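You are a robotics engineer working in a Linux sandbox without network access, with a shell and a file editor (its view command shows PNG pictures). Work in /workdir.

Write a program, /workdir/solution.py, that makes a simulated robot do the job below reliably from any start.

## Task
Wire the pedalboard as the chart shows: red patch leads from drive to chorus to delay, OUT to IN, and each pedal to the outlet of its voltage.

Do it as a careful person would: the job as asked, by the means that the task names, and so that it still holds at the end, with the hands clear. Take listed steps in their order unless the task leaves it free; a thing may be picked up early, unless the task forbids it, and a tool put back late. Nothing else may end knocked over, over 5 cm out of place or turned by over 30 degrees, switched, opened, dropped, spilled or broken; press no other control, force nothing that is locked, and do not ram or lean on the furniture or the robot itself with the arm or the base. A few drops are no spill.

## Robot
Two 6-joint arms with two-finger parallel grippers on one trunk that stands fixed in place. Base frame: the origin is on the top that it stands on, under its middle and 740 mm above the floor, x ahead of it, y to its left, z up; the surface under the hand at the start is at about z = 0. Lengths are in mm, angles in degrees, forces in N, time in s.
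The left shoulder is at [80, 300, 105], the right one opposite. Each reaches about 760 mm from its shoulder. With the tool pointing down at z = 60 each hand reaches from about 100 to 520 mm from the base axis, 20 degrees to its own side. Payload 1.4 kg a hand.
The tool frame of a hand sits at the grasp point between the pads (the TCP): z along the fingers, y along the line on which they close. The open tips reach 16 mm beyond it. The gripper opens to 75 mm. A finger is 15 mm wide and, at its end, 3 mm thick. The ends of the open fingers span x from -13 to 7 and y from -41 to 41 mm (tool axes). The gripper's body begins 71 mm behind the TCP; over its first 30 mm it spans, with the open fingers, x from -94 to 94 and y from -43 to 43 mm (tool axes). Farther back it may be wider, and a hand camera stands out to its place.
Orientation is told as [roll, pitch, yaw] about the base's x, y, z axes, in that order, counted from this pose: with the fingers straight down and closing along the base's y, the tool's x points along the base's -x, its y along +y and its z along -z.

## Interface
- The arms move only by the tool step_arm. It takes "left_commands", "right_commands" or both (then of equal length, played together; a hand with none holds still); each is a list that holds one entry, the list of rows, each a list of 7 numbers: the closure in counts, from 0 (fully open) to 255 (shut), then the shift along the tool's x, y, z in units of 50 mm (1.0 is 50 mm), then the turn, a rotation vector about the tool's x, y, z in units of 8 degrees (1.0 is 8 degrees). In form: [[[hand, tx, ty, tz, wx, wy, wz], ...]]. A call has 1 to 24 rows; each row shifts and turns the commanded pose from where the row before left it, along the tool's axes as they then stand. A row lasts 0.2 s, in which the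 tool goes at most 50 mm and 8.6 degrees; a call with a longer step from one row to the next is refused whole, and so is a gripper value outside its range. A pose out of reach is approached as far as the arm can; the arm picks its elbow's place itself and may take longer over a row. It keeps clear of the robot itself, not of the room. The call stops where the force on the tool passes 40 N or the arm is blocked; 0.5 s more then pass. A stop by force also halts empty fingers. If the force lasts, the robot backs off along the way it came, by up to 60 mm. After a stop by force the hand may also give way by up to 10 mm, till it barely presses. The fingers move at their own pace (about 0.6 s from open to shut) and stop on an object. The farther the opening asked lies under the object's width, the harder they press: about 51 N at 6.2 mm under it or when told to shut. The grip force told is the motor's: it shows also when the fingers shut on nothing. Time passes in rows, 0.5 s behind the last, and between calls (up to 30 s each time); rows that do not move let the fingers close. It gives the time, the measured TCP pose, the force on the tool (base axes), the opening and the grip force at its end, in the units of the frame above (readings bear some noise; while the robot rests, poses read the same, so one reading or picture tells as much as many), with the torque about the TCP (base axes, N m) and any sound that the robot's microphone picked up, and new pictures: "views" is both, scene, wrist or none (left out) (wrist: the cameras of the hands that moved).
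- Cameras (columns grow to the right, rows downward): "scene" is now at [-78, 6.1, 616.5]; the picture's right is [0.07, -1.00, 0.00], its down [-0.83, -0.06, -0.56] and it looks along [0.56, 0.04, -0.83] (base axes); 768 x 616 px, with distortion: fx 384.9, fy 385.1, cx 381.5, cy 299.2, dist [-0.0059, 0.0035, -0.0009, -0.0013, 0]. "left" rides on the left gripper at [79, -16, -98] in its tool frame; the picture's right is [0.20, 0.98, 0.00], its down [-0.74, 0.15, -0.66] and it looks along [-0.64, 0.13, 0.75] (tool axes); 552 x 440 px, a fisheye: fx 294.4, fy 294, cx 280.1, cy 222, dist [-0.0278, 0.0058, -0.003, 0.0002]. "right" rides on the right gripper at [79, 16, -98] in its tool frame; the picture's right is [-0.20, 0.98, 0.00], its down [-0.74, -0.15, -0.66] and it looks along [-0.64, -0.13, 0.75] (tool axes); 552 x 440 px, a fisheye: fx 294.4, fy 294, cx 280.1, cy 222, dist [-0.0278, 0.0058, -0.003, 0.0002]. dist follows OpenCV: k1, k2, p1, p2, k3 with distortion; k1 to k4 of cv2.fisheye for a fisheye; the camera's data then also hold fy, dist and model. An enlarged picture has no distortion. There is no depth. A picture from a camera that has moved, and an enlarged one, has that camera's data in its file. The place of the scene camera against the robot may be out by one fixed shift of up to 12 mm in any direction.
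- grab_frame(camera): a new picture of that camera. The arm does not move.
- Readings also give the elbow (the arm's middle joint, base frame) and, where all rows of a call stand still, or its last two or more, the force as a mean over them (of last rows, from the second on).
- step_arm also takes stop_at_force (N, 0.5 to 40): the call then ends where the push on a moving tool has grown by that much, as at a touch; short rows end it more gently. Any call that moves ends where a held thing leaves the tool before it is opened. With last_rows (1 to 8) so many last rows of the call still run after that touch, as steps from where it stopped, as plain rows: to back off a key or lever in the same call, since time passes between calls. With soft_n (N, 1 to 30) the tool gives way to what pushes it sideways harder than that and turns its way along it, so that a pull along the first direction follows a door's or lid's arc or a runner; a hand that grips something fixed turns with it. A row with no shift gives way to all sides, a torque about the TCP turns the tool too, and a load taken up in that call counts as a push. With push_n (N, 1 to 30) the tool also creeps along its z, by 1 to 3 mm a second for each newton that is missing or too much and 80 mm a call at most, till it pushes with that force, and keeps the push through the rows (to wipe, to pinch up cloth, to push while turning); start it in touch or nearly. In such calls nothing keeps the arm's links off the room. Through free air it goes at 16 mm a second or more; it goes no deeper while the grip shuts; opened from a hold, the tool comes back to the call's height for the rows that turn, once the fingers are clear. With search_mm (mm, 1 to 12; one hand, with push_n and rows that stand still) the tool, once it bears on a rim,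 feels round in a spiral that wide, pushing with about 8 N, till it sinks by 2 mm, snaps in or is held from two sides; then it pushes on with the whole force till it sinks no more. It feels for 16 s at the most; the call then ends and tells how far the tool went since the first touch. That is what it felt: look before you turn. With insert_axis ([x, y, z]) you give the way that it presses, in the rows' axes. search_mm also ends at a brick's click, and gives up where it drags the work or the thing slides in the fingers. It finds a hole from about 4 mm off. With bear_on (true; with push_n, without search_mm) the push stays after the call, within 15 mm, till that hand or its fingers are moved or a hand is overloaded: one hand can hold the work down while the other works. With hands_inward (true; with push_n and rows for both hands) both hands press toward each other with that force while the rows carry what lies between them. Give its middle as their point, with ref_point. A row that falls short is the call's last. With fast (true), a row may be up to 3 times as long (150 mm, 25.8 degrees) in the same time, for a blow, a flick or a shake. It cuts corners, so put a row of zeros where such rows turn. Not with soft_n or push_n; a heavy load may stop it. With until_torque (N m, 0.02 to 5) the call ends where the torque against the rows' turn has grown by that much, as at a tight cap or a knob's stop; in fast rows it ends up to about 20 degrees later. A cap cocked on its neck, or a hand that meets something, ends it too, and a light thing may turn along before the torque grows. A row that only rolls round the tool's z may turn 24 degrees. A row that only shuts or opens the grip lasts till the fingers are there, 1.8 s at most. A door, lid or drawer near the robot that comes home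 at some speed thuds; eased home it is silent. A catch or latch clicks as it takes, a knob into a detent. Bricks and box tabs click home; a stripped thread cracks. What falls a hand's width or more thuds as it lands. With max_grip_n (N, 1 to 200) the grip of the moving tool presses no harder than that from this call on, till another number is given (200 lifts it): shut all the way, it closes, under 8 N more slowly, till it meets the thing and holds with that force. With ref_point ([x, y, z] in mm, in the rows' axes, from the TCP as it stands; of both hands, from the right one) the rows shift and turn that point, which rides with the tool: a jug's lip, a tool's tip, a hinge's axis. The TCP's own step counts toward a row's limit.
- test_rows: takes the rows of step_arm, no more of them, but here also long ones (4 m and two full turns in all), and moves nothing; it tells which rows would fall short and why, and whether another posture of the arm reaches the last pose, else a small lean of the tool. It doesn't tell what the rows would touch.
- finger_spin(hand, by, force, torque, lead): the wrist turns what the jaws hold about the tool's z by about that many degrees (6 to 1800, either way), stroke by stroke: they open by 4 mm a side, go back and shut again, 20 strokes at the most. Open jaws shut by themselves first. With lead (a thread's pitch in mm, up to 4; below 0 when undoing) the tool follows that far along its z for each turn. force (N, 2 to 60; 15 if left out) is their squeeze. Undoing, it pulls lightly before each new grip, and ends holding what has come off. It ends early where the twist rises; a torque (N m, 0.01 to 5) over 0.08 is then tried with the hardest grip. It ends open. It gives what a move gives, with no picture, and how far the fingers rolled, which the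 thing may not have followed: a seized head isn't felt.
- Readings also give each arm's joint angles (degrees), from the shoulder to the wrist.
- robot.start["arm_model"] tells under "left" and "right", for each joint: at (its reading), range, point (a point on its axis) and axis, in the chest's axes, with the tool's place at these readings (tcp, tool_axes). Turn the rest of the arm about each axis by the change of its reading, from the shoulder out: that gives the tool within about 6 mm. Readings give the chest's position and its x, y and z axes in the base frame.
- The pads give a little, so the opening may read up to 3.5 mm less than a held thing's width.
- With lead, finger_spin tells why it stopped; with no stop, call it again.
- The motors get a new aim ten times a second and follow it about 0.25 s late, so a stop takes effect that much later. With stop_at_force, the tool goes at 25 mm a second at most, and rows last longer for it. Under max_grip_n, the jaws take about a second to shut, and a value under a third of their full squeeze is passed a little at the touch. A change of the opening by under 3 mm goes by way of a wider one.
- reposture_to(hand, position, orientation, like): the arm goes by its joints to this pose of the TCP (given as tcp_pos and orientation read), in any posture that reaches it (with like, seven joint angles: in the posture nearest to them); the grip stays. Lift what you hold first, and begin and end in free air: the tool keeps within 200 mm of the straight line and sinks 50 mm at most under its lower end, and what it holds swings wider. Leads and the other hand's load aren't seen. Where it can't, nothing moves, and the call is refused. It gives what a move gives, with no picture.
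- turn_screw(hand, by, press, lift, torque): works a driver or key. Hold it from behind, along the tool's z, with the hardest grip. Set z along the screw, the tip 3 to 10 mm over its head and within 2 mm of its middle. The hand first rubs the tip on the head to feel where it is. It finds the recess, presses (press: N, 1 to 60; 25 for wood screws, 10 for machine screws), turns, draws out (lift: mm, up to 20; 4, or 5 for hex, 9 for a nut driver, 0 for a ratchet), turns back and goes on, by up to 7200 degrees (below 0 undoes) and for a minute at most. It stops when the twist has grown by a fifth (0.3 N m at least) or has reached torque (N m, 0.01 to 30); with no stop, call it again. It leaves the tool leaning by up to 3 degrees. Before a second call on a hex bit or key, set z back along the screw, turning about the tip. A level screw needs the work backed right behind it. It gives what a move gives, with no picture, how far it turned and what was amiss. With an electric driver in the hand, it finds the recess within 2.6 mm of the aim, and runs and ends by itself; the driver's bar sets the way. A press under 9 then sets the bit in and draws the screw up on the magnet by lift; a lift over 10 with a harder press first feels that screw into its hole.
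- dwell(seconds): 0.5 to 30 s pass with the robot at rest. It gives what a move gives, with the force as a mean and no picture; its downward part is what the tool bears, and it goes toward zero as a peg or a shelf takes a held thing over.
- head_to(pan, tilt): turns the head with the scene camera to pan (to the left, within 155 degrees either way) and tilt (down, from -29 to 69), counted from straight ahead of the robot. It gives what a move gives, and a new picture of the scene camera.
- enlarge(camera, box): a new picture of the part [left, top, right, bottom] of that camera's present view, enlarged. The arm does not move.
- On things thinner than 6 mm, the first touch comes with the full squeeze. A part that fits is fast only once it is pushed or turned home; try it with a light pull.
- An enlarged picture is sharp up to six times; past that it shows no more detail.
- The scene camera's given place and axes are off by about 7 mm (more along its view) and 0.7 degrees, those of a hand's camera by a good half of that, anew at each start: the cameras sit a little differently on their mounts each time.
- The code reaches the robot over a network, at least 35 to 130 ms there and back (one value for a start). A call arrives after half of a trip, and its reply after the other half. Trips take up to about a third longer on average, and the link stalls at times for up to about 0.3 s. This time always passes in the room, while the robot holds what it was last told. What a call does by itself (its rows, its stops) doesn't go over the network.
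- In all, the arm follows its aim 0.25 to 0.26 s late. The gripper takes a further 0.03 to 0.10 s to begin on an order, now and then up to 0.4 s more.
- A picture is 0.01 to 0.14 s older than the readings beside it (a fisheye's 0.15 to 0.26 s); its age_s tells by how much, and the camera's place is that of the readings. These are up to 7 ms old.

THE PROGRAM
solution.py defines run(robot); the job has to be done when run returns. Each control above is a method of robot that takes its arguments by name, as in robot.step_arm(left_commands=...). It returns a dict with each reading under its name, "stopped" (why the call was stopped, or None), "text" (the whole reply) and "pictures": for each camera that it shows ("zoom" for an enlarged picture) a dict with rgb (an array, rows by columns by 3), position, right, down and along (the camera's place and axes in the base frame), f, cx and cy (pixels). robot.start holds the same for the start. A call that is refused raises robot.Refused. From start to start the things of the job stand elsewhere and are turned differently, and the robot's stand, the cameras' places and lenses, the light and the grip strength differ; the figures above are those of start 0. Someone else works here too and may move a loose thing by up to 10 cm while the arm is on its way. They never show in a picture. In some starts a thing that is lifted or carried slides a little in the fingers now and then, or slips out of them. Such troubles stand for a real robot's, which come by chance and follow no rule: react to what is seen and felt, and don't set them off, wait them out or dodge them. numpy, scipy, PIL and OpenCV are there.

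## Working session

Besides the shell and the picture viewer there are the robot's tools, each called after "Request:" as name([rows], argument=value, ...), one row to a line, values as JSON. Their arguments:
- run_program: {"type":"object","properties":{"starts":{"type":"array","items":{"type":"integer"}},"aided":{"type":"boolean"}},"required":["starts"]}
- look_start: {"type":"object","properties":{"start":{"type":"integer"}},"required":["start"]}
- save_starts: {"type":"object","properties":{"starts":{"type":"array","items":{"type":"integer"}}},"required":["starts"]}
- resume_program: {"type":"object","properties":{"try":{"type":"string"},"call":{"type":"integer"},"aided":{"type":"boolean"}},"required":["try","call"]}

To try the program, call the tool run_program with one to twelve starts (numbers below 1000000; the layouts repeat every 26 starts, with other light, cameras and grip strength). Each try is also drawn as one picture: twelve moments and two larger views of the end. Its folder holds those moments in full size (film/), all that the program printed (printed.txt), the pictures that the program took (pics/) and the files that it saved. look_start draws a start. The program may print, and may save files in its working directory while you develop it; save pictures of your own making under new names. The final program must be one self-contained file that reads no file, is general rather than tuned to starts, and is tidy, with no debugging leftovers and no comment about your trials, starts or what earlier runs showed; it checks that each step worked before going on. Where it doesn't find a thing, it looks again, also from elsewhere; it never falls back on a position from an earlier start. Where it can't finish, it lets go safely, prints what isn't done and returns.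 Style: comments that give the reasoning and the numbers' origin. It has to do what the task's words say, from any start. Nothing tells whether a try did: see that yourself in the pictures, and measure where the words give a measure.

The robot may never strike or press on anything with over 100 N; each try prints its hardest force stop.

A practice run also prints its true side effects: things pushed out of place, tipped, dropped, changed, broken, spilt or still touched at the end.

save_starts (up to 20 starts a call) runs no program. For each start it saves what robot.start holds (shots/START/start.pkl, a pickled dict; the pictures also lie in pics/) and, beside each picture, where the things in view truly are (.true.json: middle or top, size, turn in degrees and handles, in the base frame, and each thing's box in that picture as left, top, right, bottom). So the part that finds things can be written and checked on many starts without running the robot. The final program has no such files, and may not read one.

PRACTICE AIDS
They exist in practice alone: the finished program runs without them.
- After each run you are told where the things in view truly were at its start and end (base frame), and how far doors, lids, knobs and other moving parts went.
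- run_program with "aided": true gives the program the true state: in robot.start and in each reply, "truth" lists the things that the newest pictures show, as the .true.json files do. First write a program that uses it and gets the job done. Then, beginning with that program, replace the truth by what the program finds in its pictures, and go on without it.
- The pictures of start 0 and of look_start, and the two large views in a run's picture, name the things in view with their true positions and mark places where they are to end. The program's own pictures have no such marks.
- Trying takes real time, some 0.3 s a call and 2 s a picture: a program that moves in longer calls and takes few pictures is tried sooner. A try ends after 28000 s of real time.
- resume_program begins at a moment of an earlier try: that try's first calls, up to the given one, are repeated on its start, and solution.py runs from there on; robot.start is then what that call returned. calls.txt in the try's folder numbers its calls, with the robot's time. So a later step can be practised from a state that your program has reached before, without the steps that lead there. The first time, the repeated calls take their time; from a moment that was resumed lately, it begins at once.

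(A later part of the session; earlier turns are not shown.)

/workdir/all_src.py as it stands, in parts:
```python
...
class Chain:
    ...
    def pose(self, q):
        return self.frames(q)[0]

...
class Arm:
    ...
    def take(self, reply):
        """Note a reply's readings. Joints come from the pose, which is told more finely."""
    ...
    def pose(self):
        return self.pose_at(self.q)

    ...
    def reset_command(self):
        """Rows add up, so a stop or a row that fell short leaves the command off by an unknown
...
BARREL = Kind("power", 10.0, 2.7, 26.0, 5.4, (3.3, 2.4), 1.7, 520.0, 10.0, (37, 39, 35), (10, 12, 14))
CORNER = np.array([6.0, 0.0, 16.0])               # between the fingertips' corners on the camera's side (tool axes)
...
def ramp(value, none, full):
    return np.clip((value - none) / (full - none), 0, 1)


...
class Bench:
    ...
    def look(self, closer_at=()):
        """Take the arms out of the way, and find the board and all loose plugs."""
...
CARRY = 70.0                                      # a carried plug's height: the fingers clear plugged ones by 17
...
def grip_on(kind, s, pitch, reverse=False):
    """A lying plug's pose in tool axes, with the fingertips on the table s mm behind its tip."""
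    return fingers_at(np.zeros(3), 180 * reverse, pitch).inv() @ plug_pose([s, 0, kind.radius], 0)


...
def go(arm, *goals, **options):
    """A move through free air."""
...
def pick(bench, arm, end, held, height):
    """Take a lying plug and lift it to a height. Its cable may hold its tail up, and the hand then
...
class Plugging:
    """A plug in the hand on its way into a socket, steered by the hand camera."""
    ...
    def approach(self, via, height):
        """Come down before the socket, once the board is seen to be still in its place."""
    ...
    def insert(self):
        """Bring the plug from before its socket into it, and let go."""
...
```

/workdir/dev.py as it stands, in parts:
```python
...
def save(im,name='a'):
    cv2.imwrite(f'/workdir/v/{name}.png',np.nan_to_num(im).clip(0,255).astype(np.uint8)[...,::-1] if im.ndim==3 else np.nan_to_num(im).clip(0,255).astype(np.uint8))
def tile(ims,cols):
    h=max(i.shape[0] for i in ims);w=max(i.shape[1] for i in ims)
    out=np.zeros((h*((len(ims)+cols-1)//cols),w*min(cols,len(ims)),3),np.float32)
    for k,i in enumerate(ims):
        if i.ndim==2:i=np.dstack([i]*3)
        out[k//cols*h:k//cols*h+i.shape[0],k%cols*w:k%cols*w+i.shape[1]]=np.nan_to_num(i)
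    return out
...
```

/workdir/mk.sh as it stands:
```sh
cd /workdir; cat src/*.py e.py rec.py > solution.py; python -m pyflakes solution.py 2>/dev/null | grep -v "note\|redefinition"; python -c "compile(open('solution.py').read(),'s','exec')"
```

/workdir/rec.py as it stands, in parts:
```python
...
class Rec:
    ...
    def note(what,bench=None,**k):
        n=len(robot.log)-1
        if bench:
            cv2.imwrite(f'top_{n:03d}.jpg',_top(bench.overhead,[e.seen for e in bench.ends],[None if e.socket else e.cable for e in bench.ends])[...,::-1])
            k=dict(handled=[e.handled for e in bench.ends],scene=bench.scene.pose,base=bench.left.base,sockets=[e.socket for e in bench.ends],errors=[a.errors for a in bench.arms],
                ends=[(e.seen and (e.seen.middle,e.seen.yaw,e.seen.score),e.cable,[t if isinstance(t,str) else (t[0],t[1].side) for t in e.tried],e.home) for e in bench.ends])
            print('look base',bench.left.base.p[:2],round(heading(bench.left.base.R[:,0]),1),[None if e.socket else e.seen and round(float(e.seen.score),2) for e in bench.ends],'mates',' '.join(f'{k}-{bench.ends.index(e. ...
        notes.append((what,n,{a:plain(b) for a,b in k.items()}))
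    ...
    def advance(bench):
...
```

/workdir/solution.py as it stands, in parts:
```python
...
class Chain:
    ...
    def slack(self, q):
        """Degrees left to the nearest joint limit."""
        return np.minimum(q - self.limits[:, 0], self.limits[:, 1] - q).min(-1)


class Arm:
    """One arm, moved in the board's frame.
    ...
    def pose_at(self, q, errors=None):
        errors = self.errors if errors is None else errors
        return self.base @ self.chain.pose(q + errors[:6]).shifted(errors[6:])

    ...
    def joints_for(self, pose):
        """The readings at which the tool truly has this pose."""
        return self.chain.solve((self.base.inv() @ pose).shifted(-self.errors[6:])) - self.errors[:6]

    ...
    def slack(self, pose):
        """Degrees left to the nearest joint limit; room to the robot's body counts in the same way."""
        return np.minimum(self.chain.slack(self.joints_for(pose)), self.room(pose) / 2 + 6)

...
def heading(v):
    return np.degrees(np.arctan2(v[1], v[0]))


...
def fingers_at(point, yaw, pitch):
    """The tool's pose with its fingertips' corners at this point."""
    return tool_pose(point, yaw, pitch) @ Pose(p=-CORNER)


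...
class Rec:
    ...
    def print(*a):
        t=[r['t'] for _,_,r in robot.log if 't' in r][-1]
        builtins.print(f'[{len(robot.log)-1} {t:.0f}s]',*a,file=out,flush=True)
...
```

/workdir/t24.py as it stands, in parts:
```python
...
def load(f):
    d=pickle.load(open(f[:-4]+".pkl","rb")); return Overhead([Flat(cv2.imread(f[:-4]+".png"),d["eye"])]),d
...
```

```bash
cd /workdir && cat tops.py; grep -h "look base\|STEP\|SETBACK" runs/023_start137/out.txt | cut -c1-220 | head -80
```

```text
from dev import *
# tops.py RUN[:call,call..] ...   (the last look up to that call; -1 = last)
ims=[]
for a in sys.argv[1:]:
    run,_,calls=a.partition(':')
    d=glob.glob(f'runs/{run.replace("/","_start")}*')[0]; num=lambda f:int(f.split('_')[-1][:-4]); fs=sorted(glob.glob(d+'/top_*.jpg'),key=num)
    if calls: fs=[fs[int(c)] if int(c)<0 else [f for f in fs if num(f)<=int(c)][-1] for c in calls.split(',')]
    for f in fs:
        im=cv2.imread(f)[:,:,::-1][150:610,110:900].copy(); cv2.putText(im,run.split('/')[-1]+':'+f.split('_')[-1][:-4],(5,20),0,.7,(255,255,255),2); ims.append(im)
k=1 if len(ims)<=4 else .66
save(tile([cv2.resize(im,None,fx=k,fy=k,interpolation=cv2.INTER_AREA) for im in ims],min(len(ims),2 if len(ims)<=4 else 3)))
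[6 5s] look base [-392.3 -108.8] 0.1 [1.0, 1.0, 0.92, 0.86, 1.0, 1.0, 1.0, 1.0, 1.0, 1.0] mates 0-1:3 2-3:3 4-5:5 6-7:7 8-9:5
[23 27s] look base [-392.3 -108.8] 0.2 [1.0, 1.0, 0.92, 0.88, 1.0, 1.0, 1.0, 1.0, 1.0, 1.0] mates 0-1:6 2-3:6 4-5:10 6-7:14 8-9:10
[40 48s] look base [-392.3 -108.8] 0.1 [1.0, 1.0, 0.9, 0.89, 1.0, 1.0, 1.0, 1.0, 1.0, 1.0] mates 0-1:9 2-3:9 4-5:14 6-7:14 8-9:14
[43 48s] STEP plug 5 [-180.8   -0. ] 109 right cost 5.3 ('supply', 1) ('pitch', 20, '')
[73 88s] look base [-392.3 -108.8] 0.1 [1.0, 1.0, 0.9, 0.88, 1.0, None, 1.0, 1.0, 0.95, 1.0] mates 0-1:12 2-3:12 4-5:8 6-7:14 8-9:8
[76 88s] STEP plug 4 [-214.7  -22.7] 115 right cost 0.3 ('delay', 1) ('pitch', 20, '')
[106 127s] look base [-392.3 -108.8] 0.1 [1.0, 1.0, 0.9, 0.87, None, None, 1.0, 1.0, 0.94, 0.99] mates 0-1:14 2-3:14 4-5:8 6-7:14 8-9:14
[109 127s] STEP plug 3 [-207.8   97.5] -90 left cost 2.2 ('delay', 0) ('pitch', 20, '')
[140 170s] look base [-392.3 -108.8] 0.2 [0.99, 1.0, 0.98, None, None, None, 1.0, 1.0, 0.91, 0.99] mates 0-1:14 2-3:14 4-5:8 6-7:14 8-9:14
[141 170s] STEP carry 2 [-166.   109.6] 90 left cost 7.0 ([-190.0, 115.0], 60) ('pitch', -20, 'rev')
[161 200s] look base [-392.3 -108.8] 0.1 [1.0, 1.0, 0.84, None, None, None, 1.0, 1.0, 0.91, 0.99] mates 0-1:14 2-3:14 4-5:8 6-7:14 8-9:14
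[164 200s] STEP tow 2 [-135.3  103. ] 74 left cost 5.9 ([-171.0, 37.0], 51) ([-149.0, 48.0], [-206.0, -9.0])
[178 221s] look base [-392.3 -108.8] 0.1 [1.0, 1.0, 0.92, None, None, None, 1.0, 1.0, 0.97, 0.99] mates 0-1:14 2-3:14 4-5:8 6-7:14 8-9:14
[179 221s] STEP carry 2 [-185.3   43.8] 90 right cost 8.9 ([-160.0, 40.0], 40) ('pitch', 20, '')
[197 247s] look base [-392.3 -108.8] 0.1 [1.0, 1.0, 0.94, None, None, None, 1.0, 1.0, 0.97, 0.99] mates 0-1:14 2-3:14 4-5:8 6-7:14 8-9:14
[198 247s] STEP tow 2 [-154.7   53.6] 75 left cost 7.8 ([-165.0, 36.0], 49) ([-167.0, 8.0], [-196.0, -0.0])
[212 270s] look base [-392.3 -108.8] 0.1 [1.0, 0.99, 0.94, None, None, None, 1.0, 1.0, 0.97, 0.99] mates 0-1:14 2-3:14 4-5:8 6-7:14 8-9:14
[213 270s] STEP carry 2 [-180.9   47.2] 88 right cost 10.8 ([-160.0, 40.0], 40) ('pitch', 20, '')
[231 297s] look base [-392.3 -108.8] 0.1 [1.0, 0.99, 0.93, None, None, None, 1.0, 1.0, 0.94, 0.99] mates 0-1:14 2-3:14 4-5:8 6-7:14 8-9:14
[233 297s] STEP plug 2 [-152.7   58.1] 73 left cost 1.3 ('chorus', 2) ('pitch', 20, '')
[262 335s] look base [-392.4 -108.8] 0.2 [1.0, 1.0, None, None, None, None, 1.0, 1.0, 0.92, 0.99] mates 0-1:14 2-3:14 4-5:8 6-7:14 8-9:14
[265 335s] STEP tow 1 [-101.4   88.1] -67 left cost 10.4 ([-115.0, 113.0], -60) ([-130.0, 150.0], [-151.0, 172.0])
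[279 355s] look base [-392.3 -108.8] 0.1 [1.0, 1.0, None, None, None, None, 1.0, 1.0, 0.92, 0.99] mates 0-1:14 2-3:14 4-5:8 6-7:14 8-9:14
[282 355s] STEP plug 1 [-111.8  114.2] -57 left cost 8.3 ('chorus', 0) ('pitch', 20, '')
[310 392s] look base [-392.4 -108.8] 0.2 [0.8, None, None, None, None, None, 1.0, 1.0, 0.92, 0.99] mates 0-1:14 2-3:14 4-5:8 6-7:14 8-9:14
[313 392s] STEP plug 0 [-43.5 168.7] 24 left cost 0.0 ('drive', 2) ('pitch', 20, '')
[342 427s] look base [-392.4 -108.8] 0.2 [None, None, None, None, None, None, 1.0, 1.0, 0.91, 0.98] mates 0-1:14 2-3:14 4-5:8 6-7:14 8-9:14
[345 427s] STEP plug 9 [-68.3 -85.7] 55 right cost 5.6 ('supply', 2) ('pitch', 20, '')
[373 459s] look base [-392.4 -108.8] 0.1 [None, None, None, None, None, None, 1.0, 1.0, 0.96, None] mates 0-1:14 2-3:14 4-5:8 6-7:14 8-9:14
[375 459s] STEP plug 8 [-100.1  -85.9] 57 left cost 10.0 ('drive', 1) ('pitch', 20, '')
[390 487s] SETBACK the left arm was held back
[397 492s] SETBACK came out ('delay', 1)
[397 492s] look base [-392.4 -108.9] 0.2 [None, None, None, None, None, None, 1.0, 1.0, 1.0, None] mates 0-1:14 2-3:14 4-6:0 5-8:0 7-9:0
[398 492s] STEP tow 7 [ 185.3 -300.9] -23 right cost 13.4 ([163.0, -302.0], -16) ([17.0, -297.0], [-4.0, -319.0])
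[412 509s] look base [-392.4 -108.9] 0.2 [None, None, None, None, None, None, 1.0, 1.0, 1.0, None] mates 0-1:14 2-3:14 4-6:0 5-8:0 7-9:0
[413 509s] STEP carry 7 [ 161.9 -299.2] -14 right cost 7.4 ([-85.0, -110.0], -20) ('pitch', 20, '')
[431 539s] look base [-392.4 -108.9] 0.2 [None, None, None, None, 1.0, None, 1.0, None, 1.0, None] mates 0-1:14 2-3:14 4-7:0 5-8:0 6-9:0
[432 539s] STEP tow 6 [ 161.1 -266.1] -21 right cost 27.7 ([123.0, -262.0], 0) ([-90.0, -180.0], [-143.0, -271.0])
[440 554s] SETBACK the right arm was held back
[447 559s] look base [-392.4 -108.9] 0.2 [None, None, None, None, 0.99, None, 1.0, None, 0.79, None] mates 0-1:14 2-3:14 4-7:0 5-8:0 6-9:0
[448 559s] STEP tow 6 [ 160.9 -266. ] -20 right cost 28.9 ([80.0, -272.0], 10) ([-80.0, -209.0], [-158.0, -343.0])
[462 582s] SETBACK came out ('supply', 2)
[462 582s] look base [-392.4 -108.8] 0.2 [None, None, None, None, 1.0, None, 1.0, None, 1.0, 1.0] mates 0-1:14 2-3:14 4-5:0 6-7:3 8-9:0
[467 582s] STEP carry 4 [ -34.7 -112.7] 33 right cost 3.4 ([-85.0, -110.0], 40) ('pitch', 20, '')
[485 604s] look base [-392.4 -108.9] 0.2 [None, None, None, None, 1.0, None, 1.0, None, 1.0, 1.0] mates 0-1:14 2-3:14 4-5:0 6-7:6 8-9:0
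[490 604s] STEP tow 4 [ -84.8 -112.2] 36 left cost 3.8 ([-111.0, -126.0], 39) ([-121.0, -130.0], [-147.0, -145.0])
[504 623s] look base [-392.4 -108.8] 0.2 [None, None, None, None, 1.0, None, 1.0, None, 1.0, 1.0] mates 0-1:14 2-3:14 4-5:0 6-7:8 8-9:0
[509 623s] STEP carry 4 [-105.6 -136.4] 9 left cost 5.2 ([-100.0, -125.0], 0) ('pitch', 20, '')
[527 646s] look base [-392.4 -108.8] 0.2 [None, None, None, None, 1.0, None, 1.0, None, 1.0, 1.0] mates 0-1:14 2-3:14 4-5:1 6-7:7 8-9:1
[532 646s] STEP tow 4 [-105.1 -119.1] 12 left cost 6.3 ([-123.0, -122.0], 31) ([-177.0, -117.0], [-192.0, -143.0])
[546 665s] look base [-392.4 -108.8] 0.2 [None, None, None, None, 1.0, None, 1.0, None, 1.0, 1.0] mates 0-1:14 2-3:14 4-5:2 6-7:10 8-9:2
[551 665s] STEP plug 4 [-118.8 -119.3] 30 left cost 6.4 ('delay', 1) ('pitch', 20, '')
[580 700s] look base [-392.4 -108.8] 0.2 [None, None, None, None, None, None, 1.0, None, 1.0, 1.0] mates 0-1:14 2-3:14 4-5:2 6-7:12 8-9:12
[583 700s] STEP plug 9 [ -67.3 -392.5] -29 right cost 9.5 ('supply', 2) ('pitch', 20, '')
[615 734s] look base [-392.4 -108.8] 0.1 [None, None, None, None, None, None, 1.0, 0.96, 0.95, None] mates 0-1:14 2-3:14 4-5:2 6-7:5 8-9:5
[618 734s] STEP plug 8 [-128.3  -50.8] 27 left cost 2.0 ('drive', 1) ('pitch', 20, '')
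[633 760s] SETBACK the left arm was held back
[640 764s] look base [-392.4 -108.8] 0.2 [None, None, None, None, None, None, 1.0, 1.0, 1.0, None] mates 0-1:14 2-3:14 4-5:2 6-7:9 8-9:9
[643 764s] STEP carry 8 [-114.  -73.] -5 left cost 3.4 ([-115.0, -80.0], -20) ('pitch', 20, '')
[661 786s] look base [-392.4 -108.8] 0.2 [None, None, None, None, None, None, 0.99, 1.0, 1.0, None] mates 0-1:14 2-3:14 4-5:2 6-7:13 8-9:13
[664 786s] STEP plug 8 [-116.4  -73.9] -17 left cost 4.0 ('drive', 1) ('pitch', 20, '')
[693 818s] look base [-392.4 -108.9] 0.2 [None, None, None, None, None, None, 1.0, 1.0, None, None] mates 0-1:14 2-3:14 4-5:2 6-7:14 8-9:13
[696 818s] STEP plug 7 [-49.3 -84.4] 68 right cost 8.7 ('supply', 0) ('pitch', 20, '')
[726 853s] look base [-392.4 -108.9] 0.2 [None, None, None, None, None, None, 1.0, None, None, None] mates 0-1:14 2-3:14 4-5:2 6-7:14 8-9:13
[727 853s] STEP tow 6 [ 143.8 -266.1] -22 right cost 23.5 ([-45.0, -197.0], -31) ([-79.0, -207.0], [-256.0, -104.0])
[734 865s] SETBACK the right arm was stopped (stopped in row 4 (right hand): the held thing left the tool; the commanded pose is now the measured one)
[742 870s] look base [-392.4 -108.9] 0.2 [None, None, None, None, None, None, 0.99, None, None, None] mates 0-1:14 2-3:14 4-5:2 6-7:14 8-9:13
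[743 870s] STEP tow 6 [ 143.3 -265.8] -21 right cost 29.6 ([-50.0, -171.0], -40) ([-79.0, -206.0], [-242.0, -44.0])
[757 892s] look base [-392.4 -108.9] 0.2 [None, None, None, None, None, None, 0.97, None, None, None] mates 0-1:14 2-3:14 4-5:2 6-7:14 8-9:13
[760 892s] STEP tow 6 [ -89.7 -170.2] -77 left cost 12.2 ([-114.0, -153.0], -76) ([-202.0, -91.0], [-228.0, -76.0])
[774 910s] look base [-392.4 -108.9] 0.2 [None, None, None, None, None, None, 0.93, None, None, None] mates 0-1:14 2-3:14 4-5:2 6-7:14 8-9:13
[777 910s] STEP plug 6 [ -96.  -128.3] -67 left cost 0.0 ('chorus', 1) ('pitch', 20, '')
[807 947s] SETBACK came out ('supply', 2)
[807 947s] look base [-392.4 -108.9] 0.2 [None, None, None, None, None, None, None, None, None, 0.87] mates 0-1:14 2-3:14 4-5:2 6-7:14 8-9:14
[810 947s] STEP carry 9 [-60.  -99.4] -49 left cost 5.3 ([-115.0, 220.0], -40) ('pitch', 20, '')
[828 971s] look base [-392.4 -108.9] 0.2 [None, None, None, None, None, None, None, None, None, 0.97] mates 0-1:14 2-3:14 4-5:2 6-7:14 8-9:14
[830 971s] STEP carry 9 [-118.6  209.2] -77 left cost 8.3 ([-145.0, 205.0], -80) ('pitch', -20, 'rev')
```

```bash
cd /workdir && python tops.py 023/137:43,109,345,375,398,413 && ls runs/023_start137/ | head -60 | tr '\n' ' '
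```

```text
calls.txt film film.png log.pkl notes.pkl out.txt pics printed.txt solution.py top_006.jpg top_023.jpg top_040.jpg top_073.jpg top_106.jpg top_140.jpg top_161.jpg top_178.jpg top_197.jpg top_212.jpg top_231.jpg top_262.jpg top_279.jpg top_310.jpg top_342.jpg top_373.jpg top_397.jpg top_412.jpg top_431.jpg top_447.jpg top_462.jpg top_485.jpg top_504.jpg top_527.jpg top_546.jpg top_580.jpg top_615.jpg top_640.jpg top_661.jpg top_693.jpg top_726.jpg top_742.jpg top_757.jpg top_774.jpg top_807.jpg top_828.jpg 
```

View /workdir/v/a.png

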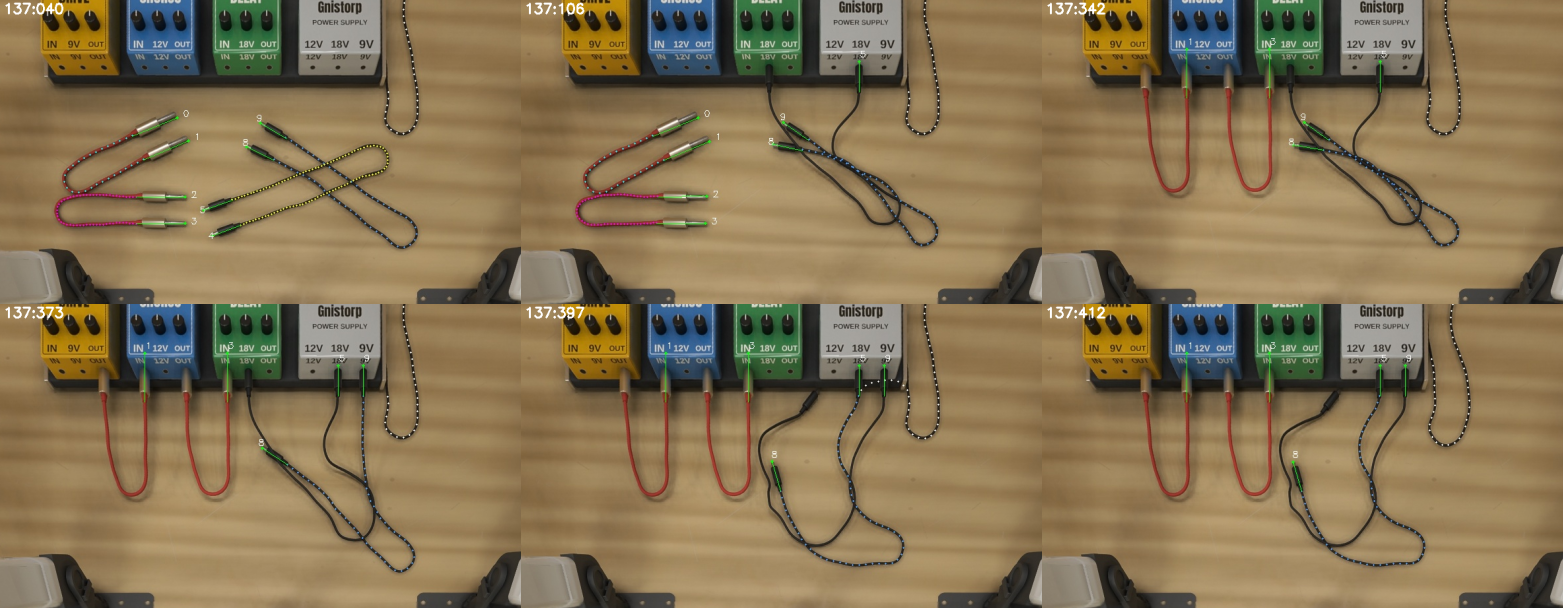

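```bash
cd /workdir && python tops.py 023/139:41,62,130,268,299,318,333,355,382 && cp v/a.png v/b.png && python tops.py 023/141:43,104,121,184,204,242,408,438,-1; grep -h "STEP\|SETBACK\|SEARCH" runs/023_start141/out.txt | cut -c1-200 | tail -7; sed -n '/^\[355 /,/^\[382 /p' runs/023_start139/out.txt | cut -c1-200
```

```text
[377 453s] STEP plug 6 [-129.1    4.4] 8 left cost 1.3 ('drive', 1) ('pitch', 20, '')
[408 486s] STEP plug 5 [ 231.9 -282.6] 31 right cost 5.7 ('supply', 0) ('pitch', 30, '')
[438 523s] STEP tow 4 [ 197.7 -253.5] 7 right cost 11.4 ([70.0, -277.0], 10) ([-31.0, -289.0], [-157.0, -323.0])
[444 533s] SETBACK the right hand doesn't feel one power cable
[452 539s] STEP tow 4 [ 197.1 -253.7] 7 right cost 14.3 ([95.0, -269.0], 3) ([-49.0, -300.0], [-154.0, -300.0])
[459 552s] SETBACK the right arm was stopped (stopped in row 1 (right hand): the held thing left the tool; the commanded pose is now the measured one)
[467 558s] SEARCH []
[355 442s] STEP plug 6 [-55.4 -63.3] 17 left cost 6.7 ('drive', 1) ('pitch', 20, '')
[355 442s]    opening 20.8
[357 450s]    wider 0.34 0.59
[357 450s]    fit 0.59 [-0.7 -1.2  8.4] [-0.  17.6 -1.4]
[357 450s]    tilted -17.63304157811565 [0. 0. 0. 0. 0. 0.]
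[359 453s]    down 19.0 [-1.5 -1.1  1.  -0.2  0.6 -0.1] [ 0.3 -0.5  2.8]
[360 454s]    down 16.0 [ 0.7  1.3 -1.1  0.1  0.1  0.2] [ 3.  -3.2  1.2]
[361 455s]    down 6.5 [-0.1  0.4  1.   0.2 -0.3 -0.1] [-0.7  0.4  2.7]
[362 459s]    round 12.2 0.0
[363 460s]    down -1 [ 0.   1.4  2.9  0.2 -0.   0.1] [ 0.3 -0.4  3.9]
[364 466s] SETBACK the left hand holds 3.3 mm instead of 10.8
[371 471s] look base [-341.4  -73.3] -0.0 [None, None, None, None, None, None, None, None, 1.0, 1.0] mates 0-1:14 2-3:14 4-5:7 6-7:8 8-9:8
[371 471s] SEARCH [array([-245.6, -136.6]), array([-55.4, -63.3])]
[382 487s] STEP tow 6 [-127.6 -257.9] -98 right cost 19.2 ([-101.0, -184.0], -114) ([-119.0, -206.0], [-79.0, -136.0])
```

View /workdir/v/b.png

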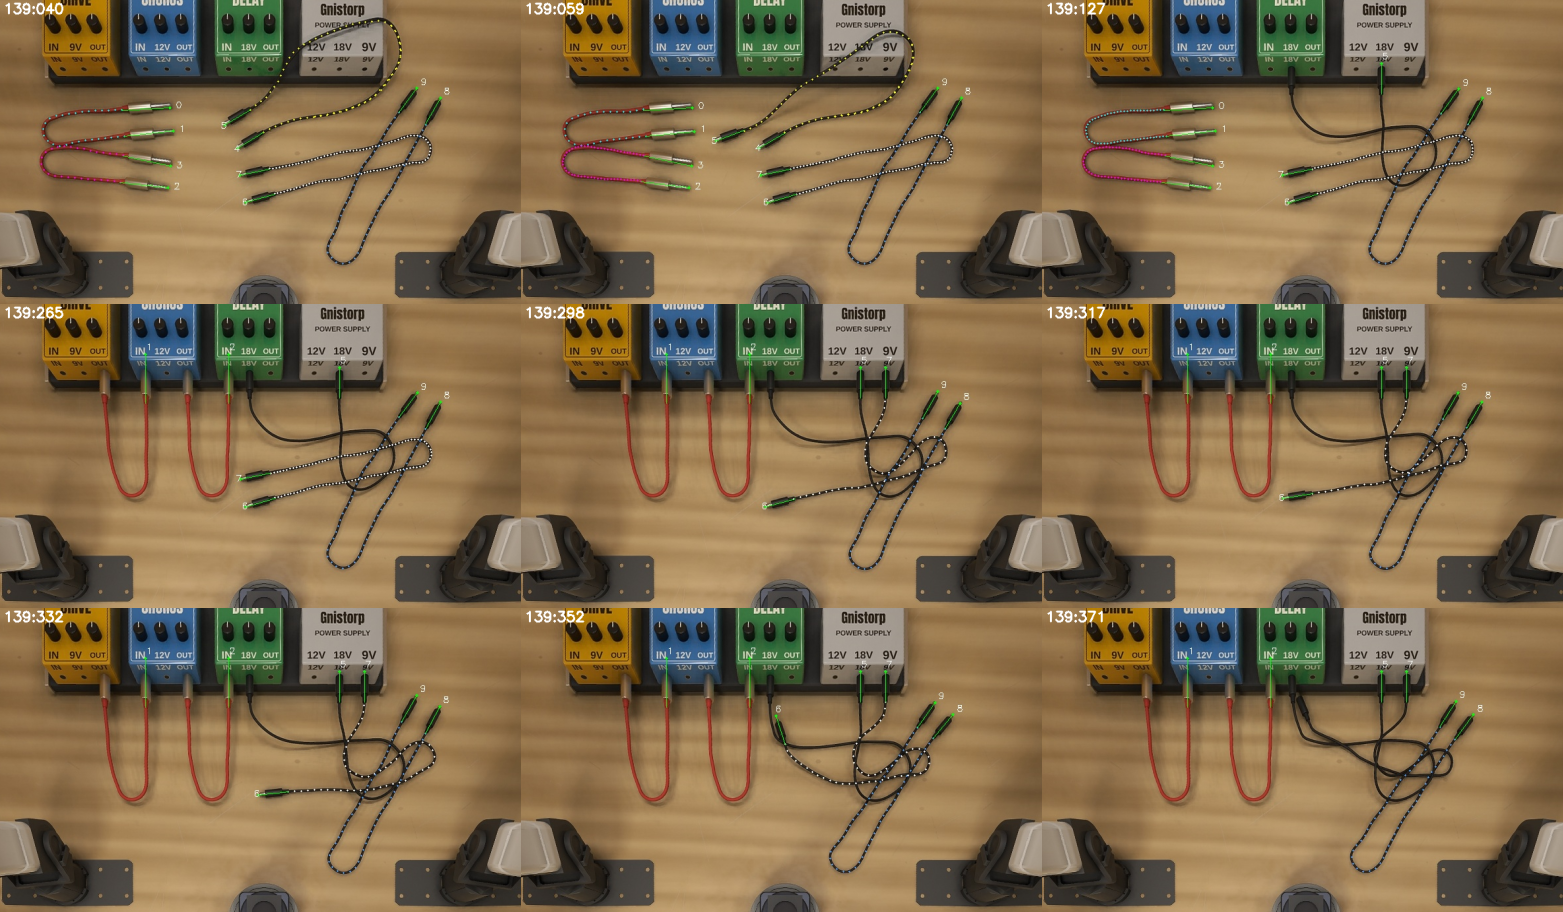

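View /workdir/v/a.png

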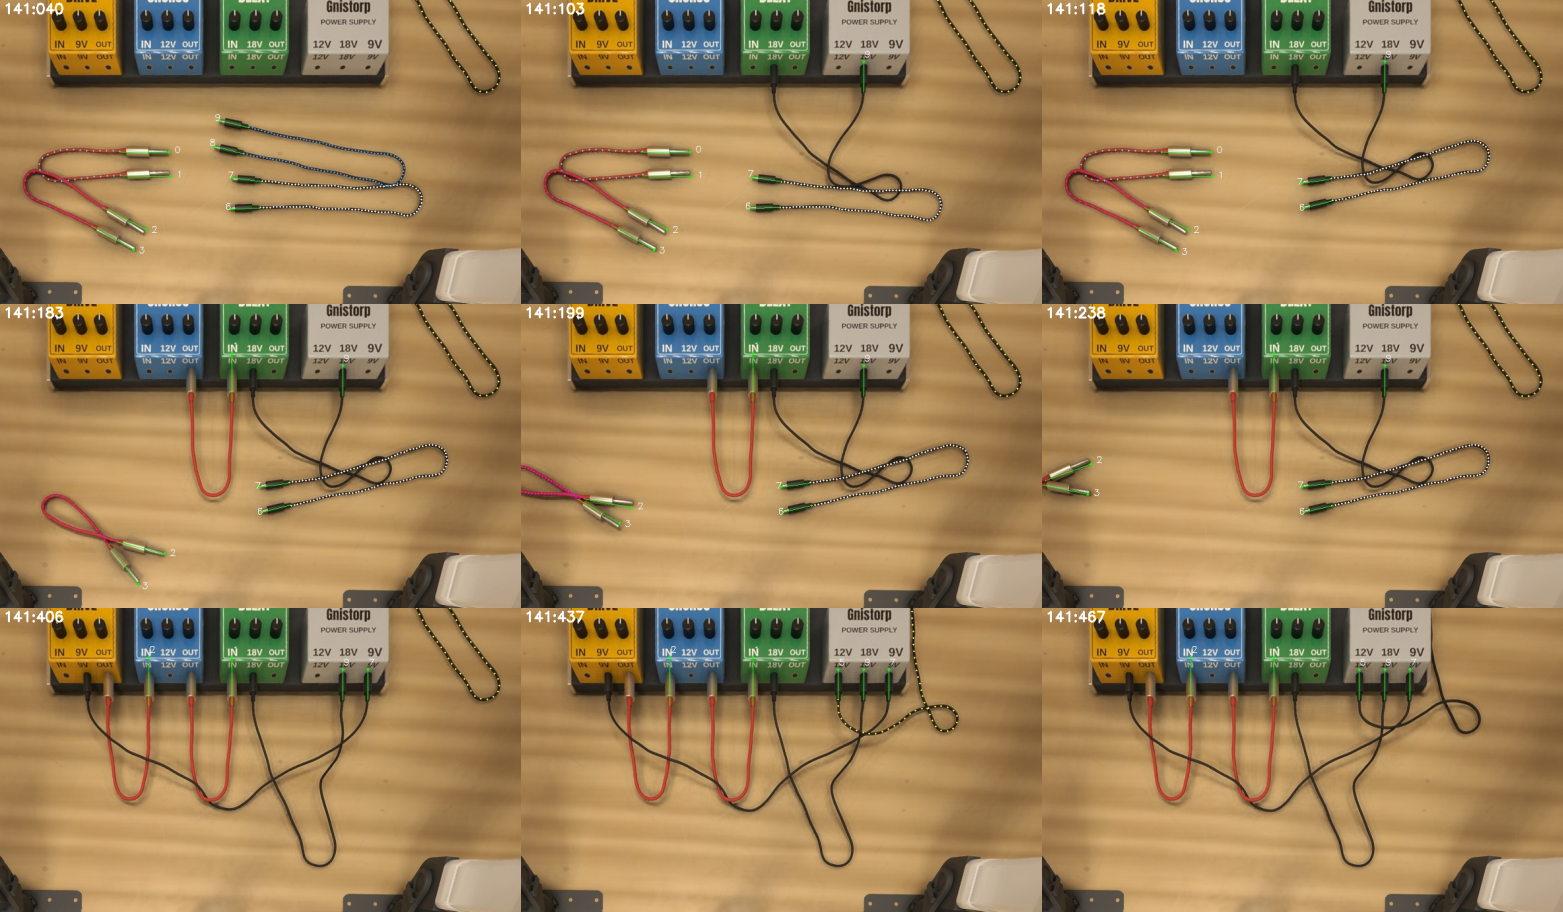

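```bash
cd /workdir && cat d3.py | head -50; cat dev.py | head -40; cat > t50.py <<'EOF'
from dev import *
exec(open('solution.py').read().split('import pickle, glob')[0])
import pickle
log=loadlog('023_start137') if False else None
st=pickle.load(open(sorted(glob.glob('shots/*/start.pkl'))[0],'rb'))
class R: start=st
a=Arm(R,'right')
print(a.chain.limits, a.chain.links, a.chain.wrist)
for (x,y) in [(250,-150),(250,-250),(250,0),(300,-100),(200,-100),(330,-200),(200,50),(300,100),(400,-300)]:
    out=[]
    for pitch in (20,45,60,75,90,105,120,140):
        best=0
        for z in range(100,800,10):
            yaw=heading(np.array([x-80,y+300]))
            t=fingers_at([x,y,z],yaw,pitch)
            if a.chain.slack(a.joints_for(t))>5 and np.linalg.norm(a.pose_at(a.joints_for(t)).p-t.p)<1: best=z
        out.append(best)
    print(x,y,out)
EOF
python t50.py
```

```text
from d2 import *
class Fake:
    def __init__(s,start): s.start=start
    def test_rows(s,**k): return {'text':''}
_logs={}
def bench_at(run,n):
    "the bench at the look that ended with call n"
    run=run.replace('/','_start')
    if run not in _logs: _logs.clear(); _logs[run]=loadlog(run),notes(run)
    log,nts=_logs[run]; st=log[0][2]; st=dict(st,pictures={c:dict(p,rgb=cv2.imread(p['file'])[:,:,::-1]) for c,p in st['pictures'].items()})
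    b=Bench(Fake(st)); k=[k for w,i,k in nts if w=='look' and i==n][0]
    zs=[pic(log,j) for j in [i for i in range(n+1) if log[i][0]=='enlarge' and log[i][1]['camera']=='scene' and log[i][1]['box'][2]-log[i][1]['box'][0]>200][-3:]]
    w=[i for i in range(n+1) if log[i][0]=='head_to' or log[i][0]=='grab_frame' and log[i][1]['camera']=='scene'][-1]
    vs=zs+[pic(log,w)]
    for v in vs: v.pose=Pose(*k['scene'])
    b.scene=vs[-1]; b.views=vs; b.overhead=Overhead(vs); b.truth=log[w][2].get('truth')
    for arm in b.arms: arm.base=Pose(*k['base'])
    for e,s in zip(b.ends,k['sockets']): e.socket=s
    if 'ends' in k:
        for e,(seen,cable,tried,home) in zip(b.ends,k['ends']):
            e.seen=seen and Lying(e.kind,*seen); e.places=[e.seen]*bool(seen); e.cable=cable; e.home=home; e.tried=[t if isinstance(t,str) else (t[0],getattr(b,t[1])) for t in tried]
        for arm,err in zip(b.arms,k['errors']): arm.errors=err
    else:
        for kind in (PATCH,BARREL):
            es=[e for e in b.ends if e.kind is kind]
            if not all(e.socket for e in es): identify(b.overhead,es,{e:b.projected(e) for e in es if e.socket})
    return b
def desc(b,m):
    if m is None: return None
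    e=m.end
    return (m.what,b.ends.index(e),e.seen.middle.round().tolist(),round(e.seen.yaw),m.arm.side[0],round(float(m.cost),1),m.socket if m.what=='plug' else (m.spot.middle.round().tolist(),round(m.spot.yaw)),(m.tools[0](CORNER)[:2].round().tolist(),m.tools[-1](CORNER)[:2].round().tolist()) if m.what=='tow' else '')
import glob, pickle, json, sys, os
_src=''.join(open(f).read() for f in sorted(glob.glob('/workdir/src/*.py')))
open('/workdir/all_src.py','w').write(_src)
exec(compile(_src,'/workdir/all_src.py','exec'))
np.set_printoptions(precision=2,suppress=True,linewidth=220)
def loadpic(f):
    f=f[:-4] if f.endswith('.png') else f
    p=json.load(open(f+'.json')); p['rgb']=cv2.imread(f+'.png')[:,:,::-1].copy(); return p
_r=open('/workdir/rec.py').read();exec(_r[:_r.index('class Rec')]);loadlog=_loadlog
def V(p):
    if 'rgb' not in p: p=dict(p,rgb=cv2.imread(p['file'])[:,:,::-1].copy())
    return View(p)
def save(im,name='a'):
    cv2.imwrite(f'/workdir/v/{name}.png',np.nan_to_num(im).clip(0,255).astype(np.uint8)[...,::-1] if im.ndim==3 else np.nan_to_num(im).clip(0,255).astype(np.uint8))
def tile(ims,cols):
    h=max(i.shape[0] for i in ims);w=max(i.shape[1] for i in ims)
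    out=np.zeros((h*((len(ims)+cols-1)//cols),w*min(cols,len(ims)),3),np.float32)
    for k,i in enumerate(ims):
        if i.ndim==2:i=np.dstack([i]*3)
        out[k//cols*h:k//cols*h+i.shape[0],k%cols*w:k%cols*w+i.shape[1]]=np.nan_to_num(i)
    return out
def toolpose(r,h): return Pose(Rotation.from_euler('xyz',r[h+'_orientation'],degrees=True).as_matrix()@DOWN,r[h+'_tcp_pos'])
def draw_plug(v,kind,pose,tool=None,gap=0,col=(0,255,0),im=None):
    im=v.rgb.copy() if im is None else im
    pts,_,_=outline(kind,pose.inv()(v.pose.p))
    hid=behind_fingers((tool.inv()@pose)(pts),tool.inv()(v.pose.p),gap) if tool is not None else np.zeros(len(pts),bool)
    for p,hh in zip(v.pixels(pose(pts)),hid): cv2.circle(im,tuple(int(round(x)) for x in p),1,(0,0,255) if hh else col,-1)
    return im
def commands(log,h):
    "commanded pose after each call"
    cmd=toolpose(log[0][2],h); out={}
    for i,(n,k,r) in enumerate(log):
        if n=='step_arm' and h+'_commands' in k:
            for row in k[h+'_commands'][0]: cmd=cmd@Pose(turn(np.array(row[4:])*8),np.array(row[1:4])*50)
            out[i]=cmd
        if n=='step_arm' and r['stopped']: cmd=toolpose(r,h)
        if n=='reposture_to' and k['hand']==h: cmd=Pose(Rotation.from_euler('xyz',k['orientation'],degrees=True).as_matrix()@DOWN,k['position'])
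    return out
def notes(run): return pickle.load(open(glob.glob(f'/workdir/runs/{run}*')[0]+'/notes.pkl','rb'))
def note(*a,**k): pass
[[-148.    173.  ]
 [ -88.    118.  ]
 [  23.74  175.  ]
 [ -88.     88.  ]
 [   2.    178.  ]
 [-118.    118.  ]] [ 20.   +40.9j   -0.03+264.j   -59.94+245.09j   0.05 +74.j  ] [ -44.      0.   -166.27]
250 -150 [220, 330, 410, 490, 560, 630, 700, 780]
250 -250 [200, 310, 400, 480, 560, 630, 690, 780]
250 0 [210, 340, 420, 490, 560, 620, 690, 760]
300 -100 [220, 350, 420, 490, 560, 630, 690, 770]
200 -100 [220, 330, 410, 490, 560, 630, 700, 780]
330 -200 [220, 340, 420, 500, 560, 630, 700, 770]
200 50 [200, 340, 410, 480, 550, 620, 680, 750]
300 100 [150, 300, 380, 450, 530, 590, 660, 710]
400 -300 [210, 350, 420, 490, 560, 630, 690, 760]
```

```bash
cd /workdir && cat > e.py <<'EOF'
STEPS=1
RESUME=('023_start137',40)
def aloft(arm, point, z):
    foot = arm.base(arm.chain.points[0])
    return fingers_at([*point, z], heading(point - foot[:2]) * ramp(z, 70, 300), np.interp(z, (100, 640), (30, 120)))
def run(robot):
    bench = Bench(robot)
    advance(bench); advance(bench); bench.look(); robot.old=[]
    r=robot.dwell(seconds=0.5)
    for arm in bench.arms: arm.take(r); arm.reset_command()
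    note("look", bench=bench)
    arm, end = bench.right, bench.ends[9]
    held = grip_on(BARREL, 37, 20); arm.opening = 28
    held2 = pick(bench, arm, end, held, CARRY)
    shot = lambda: robot.grab_frame(camera="scene")
    P = np.array([-90., -100])
    for zs in ((150, 250), (350, 450), (550, 640)):
        go(arm, *[aloft(arm, P, z) for z in zs], speed=25, rest=1); print('up', arm.pose(CORNER), arm.force, arm.gap, arm.q); shot()
    T = np.array([-60., -330]); d = np.array([-1., 0])
    T = np.array([150., -420])
    go(arm, aloft(arm, np.array([-70.,-300]), 640), aloft(arm, T, 640), speed=25, rest=1); shot()
    for k in range(4): robot.dwell(seconds=0.5); shot()
    path = np.array([T, T + 200*d, [-110,-380], [-150,-280], [-110,-170], [-75,-141]])
    s = np.r_[0, np.cumsum(np.linalg.norm(np.diff(path,axis=0),axis=1))]
    at = lambda u: np.array([np.interp(u*s[-1]/505, s, path[:,k]) for k in (0,1)])
    print(s)
    for us in ((0,), (30,60), (100,150), (200,250,300), (350,400,450,505)):
        print([round(float(arm.slack(aloft(arm, at(u), 575-u)))) for u in us])
        go(arm, *[aloft(arm, at(u), 575-u) for u in us], speed=20, rest=1); print('down', arm.pose(CORNER), arm.force, arm.gap); shot()
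    p = Plugging(bench, arm, end, ("supply",0), held2); p.approach([], CARRY); p.insert()
    bench.look(); note("look", bench=bench)
EOF
sh mk.sh
```

```text
(no output)
```

Request:
resume_program(try="023_start137", call=40)

```text
start 137: the program ran to its end; ended at 123 s after 59 calls; force stops 0; side effects: none; picture: runs/024_start137/film.png
truly, at the start (base frame, mm): red patch lead middle [214.0, 290.0, 3.0]; patch plug middle [233.0, 187.0, 7.0], turned -34.0 degrees; patch plug middle [193.0, 188.0, 7.0], turned -32.0 degrees; red patch lead middle [280.0, 283.0, 3.0]; patch plug middle [342.0, 199.0, 7.0], turned -101.0 degrees; patch plug middle [306.0, 182.0, 7.0], turned -17.0 degrees; black power lead middle [255.0, -43.0, 3.0]; black power plug middle [183.0, 90.0, 5.0], turned -161.0 degrees; black power plug middle [221.0, 103.0, 5.0], turned -160.0 degrees; black power lead middle [236.0, -97.0, 3.0]; black power plug middle [300.0, 39.0, 6.0], turned -85.0 degrees; black power plug middle [333.0, 17.0, 6.0], turned -24.0 degrees; black power lead middle [450.0, -171.0, 2.0]; black power plug middle [603.0, -163.0, 6.0], turned -106.0 degrees; black power plug middle [588.0, -199.0, 6.0], turned -106.0 degrees; pedalboard middle [471.0, 103.0, 40.0], turned -90.0 degrees
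truly, at the end (base frame, mm): red patch lead middle [214.0, 290.0, 3.0]; patch plug middle [233.0, 187.0, 7.0], turned -34.0 degrees; patch plug middle [193.0, 188.0, 7.0], turned -32.0 degrees; red patch lead middle [280.0, 283.0, 3.0]; patch plug middle [342.0, 199.0, 7.0], turned -101.0 degrees; patch plug middle [306.0, 182.0, 7.0], turned -17.0 degrees; black power lead middle [240.0, -48.0, 2.0]; black power plug middle [182.0, 90.0, 6.0], turned -179.0 degrees; black power plug middle [220.0, 101.0, 6.0], turned 25.0 degrees; black power lead middle [333.0, -190.0, 11.0]; black power plug middle [526.0, -279.0, 6.0], turned -133.0 degrees; black power plug middle [388.0, -39.0, 40.0], turned 93.0 degrees; black power lead middle [450.0, -171.0, 2.0]; black power plug middle [603.0, -163.0, 6.0], turned -106.0 degrees; black power plug middle [588.0, -199.0, 6.0], turned -106.0 degrees; pedalboard middle [471.0, 103.0, 40.0], turned -90.0 degrees
```

```bash
cd /workdir && sed -n '/^\[4[0-9] /,$p' runs/024_start137/out.txt | cut -c1-200; python - <<'EOF'
from dev import *
fs=sorted(glob.glob('runs/024_start137/pics/*scene.png'))
print(len(fs))
ims=[cv2.resize(cv2.imread(f)[60:560,100:740,::-1],None,fx=.62,fy=.62,interpolation=cv2.INTER_AREA) for f in fs[-14:]]
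save(tile(ims,4))
EOF
```

```text
[43 63s] look base [-392.3 -108.8] 0.1 [1.0, 1.0, 0.9, 0.89, 1.0, 1.0, 1.0, 1.0, 1.0, 1.0] mates 0-1:9 2-3:9 4-5:14 6-7:14 8-9:14
[45 66s]    fit 0.57 [ 2.1  0.5 -0.2] [0.  1.3 0.9]
[46 68s]    down 19.0 [ 2.   0.9  2.5  0.2 -0.3 -0.4] [-5.7 -5.3 -0.9]
[47 69s]    down 16.0 [-0.8  0.6 -0.1  0.3 -0.2  0.3] [0.3 0.4 3.5]
[48 70s]    down 6.5 [ 1.8 -0.1 -0.4 -0.3 -0.1 -0.2] [-0.1  1.4  2.9]
[49 71s]    round 11.5 0.0
[50 72s]    down -1 [-1.3 -0.4  1.8 -0.2  0.2  0.1] [-1.4 -1.7  5.5]
[52 74s]    gap 9.5
[53 77s] up [ -90.6 -103.5  253.4] [0.4 4.  3.6] 9.5 [51.2 -7.6 94.6 42.7 99.4  3.6]
[55 80s] up [ -92.1 -102.4  450.9] [-1.2  1.6 -3.9] 9.5 [ 45.4 -15.4  83.   28.8  84.1  -2.9]
[57 82s] up [-87.2 -97.6 634.6] [-3.6 -2.4 -6.3] 9.5 [45.4 -5.5 62.1  8.5 85.2  0.2]
[68 91s] [  0.  200.  272.1 379.8 496.9 542.3]
[68 91s] [26]
[69 93s] down [ 155.9 -422.2  567. ] [3.  0.3 0.8] 9.5
[70 93s] [39, 49]
[71 95s] down [  82.5 -421.2  520.1] [2.5 0.9 4.4] 9.5
[72 95s] [58, 53]
[73 97s] down [ -13.4 -420.   430.8] [2.2 0.9 3.4] 9.5
[74 97s] [43, 34, 31]
[75 100s] down [-127.  -333.2  273.2] [ 0.6 -2.8  1.4] 9.5
[76 100s] [31, 35, 36, 38]
[77 105s] down [ -75.5 -139.9   69.3] [-4.1 -5.  -1.6] 9.5
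[80 106s]    sight right 16 [-0.4  0.7  0.1  0.1 -0.2 -0.1]
[80 106s]    tip [-27.1  -0.2  32.4  -0.1  -0.5  -0. ] [-5.1 -4.7 -3. ] 9.5
[82 108s]    fit 0.56 [ 0.8 -0.1 -1.1] [ 0.   0.3 -0.2]
[83 108s]    sight right 10 [-0.7  0.5  0.7  0.   0.   0. ]
[83 108s]    tip [-15.5  -0.2  -3.2   0.1   0.5  -0.2] [0.6 1.2 1.5] 9.5
[85 110s]    sight right 10 [-0.8  0.1  0.2  0.1  0.   0. ]
[85 110s]    tip [-9.6  1.4  1.8  0.2 -0.   0.4] [-6.6 -4.  -1.8] 9.5
[86 111s]    before [-6.7 -1.6  0.5]
[87 112s]    before [-5.7  1.1 -1.2]
[88 113s]    before [-2.1  0.8  0.5]
[89 114s]    touched [ 1.6  0.1 -0.4]
[90 115s]    entered [ 3.6 -0.1  0. ]
[91 117s]    pushed 10 [13.6  1.1  0.6] [-17.6  -5.2  -2.5] snap None
[99 123s] look base [-392.3 -108.8] 0.1 [1.0, 1.0, 0.91, 0.88, 1.0, 1.0, 1.0, 1.0, 1.0, None] mates 0-1:12 2-3:12 4-5:14 6-7:13 8-9:13
14
```

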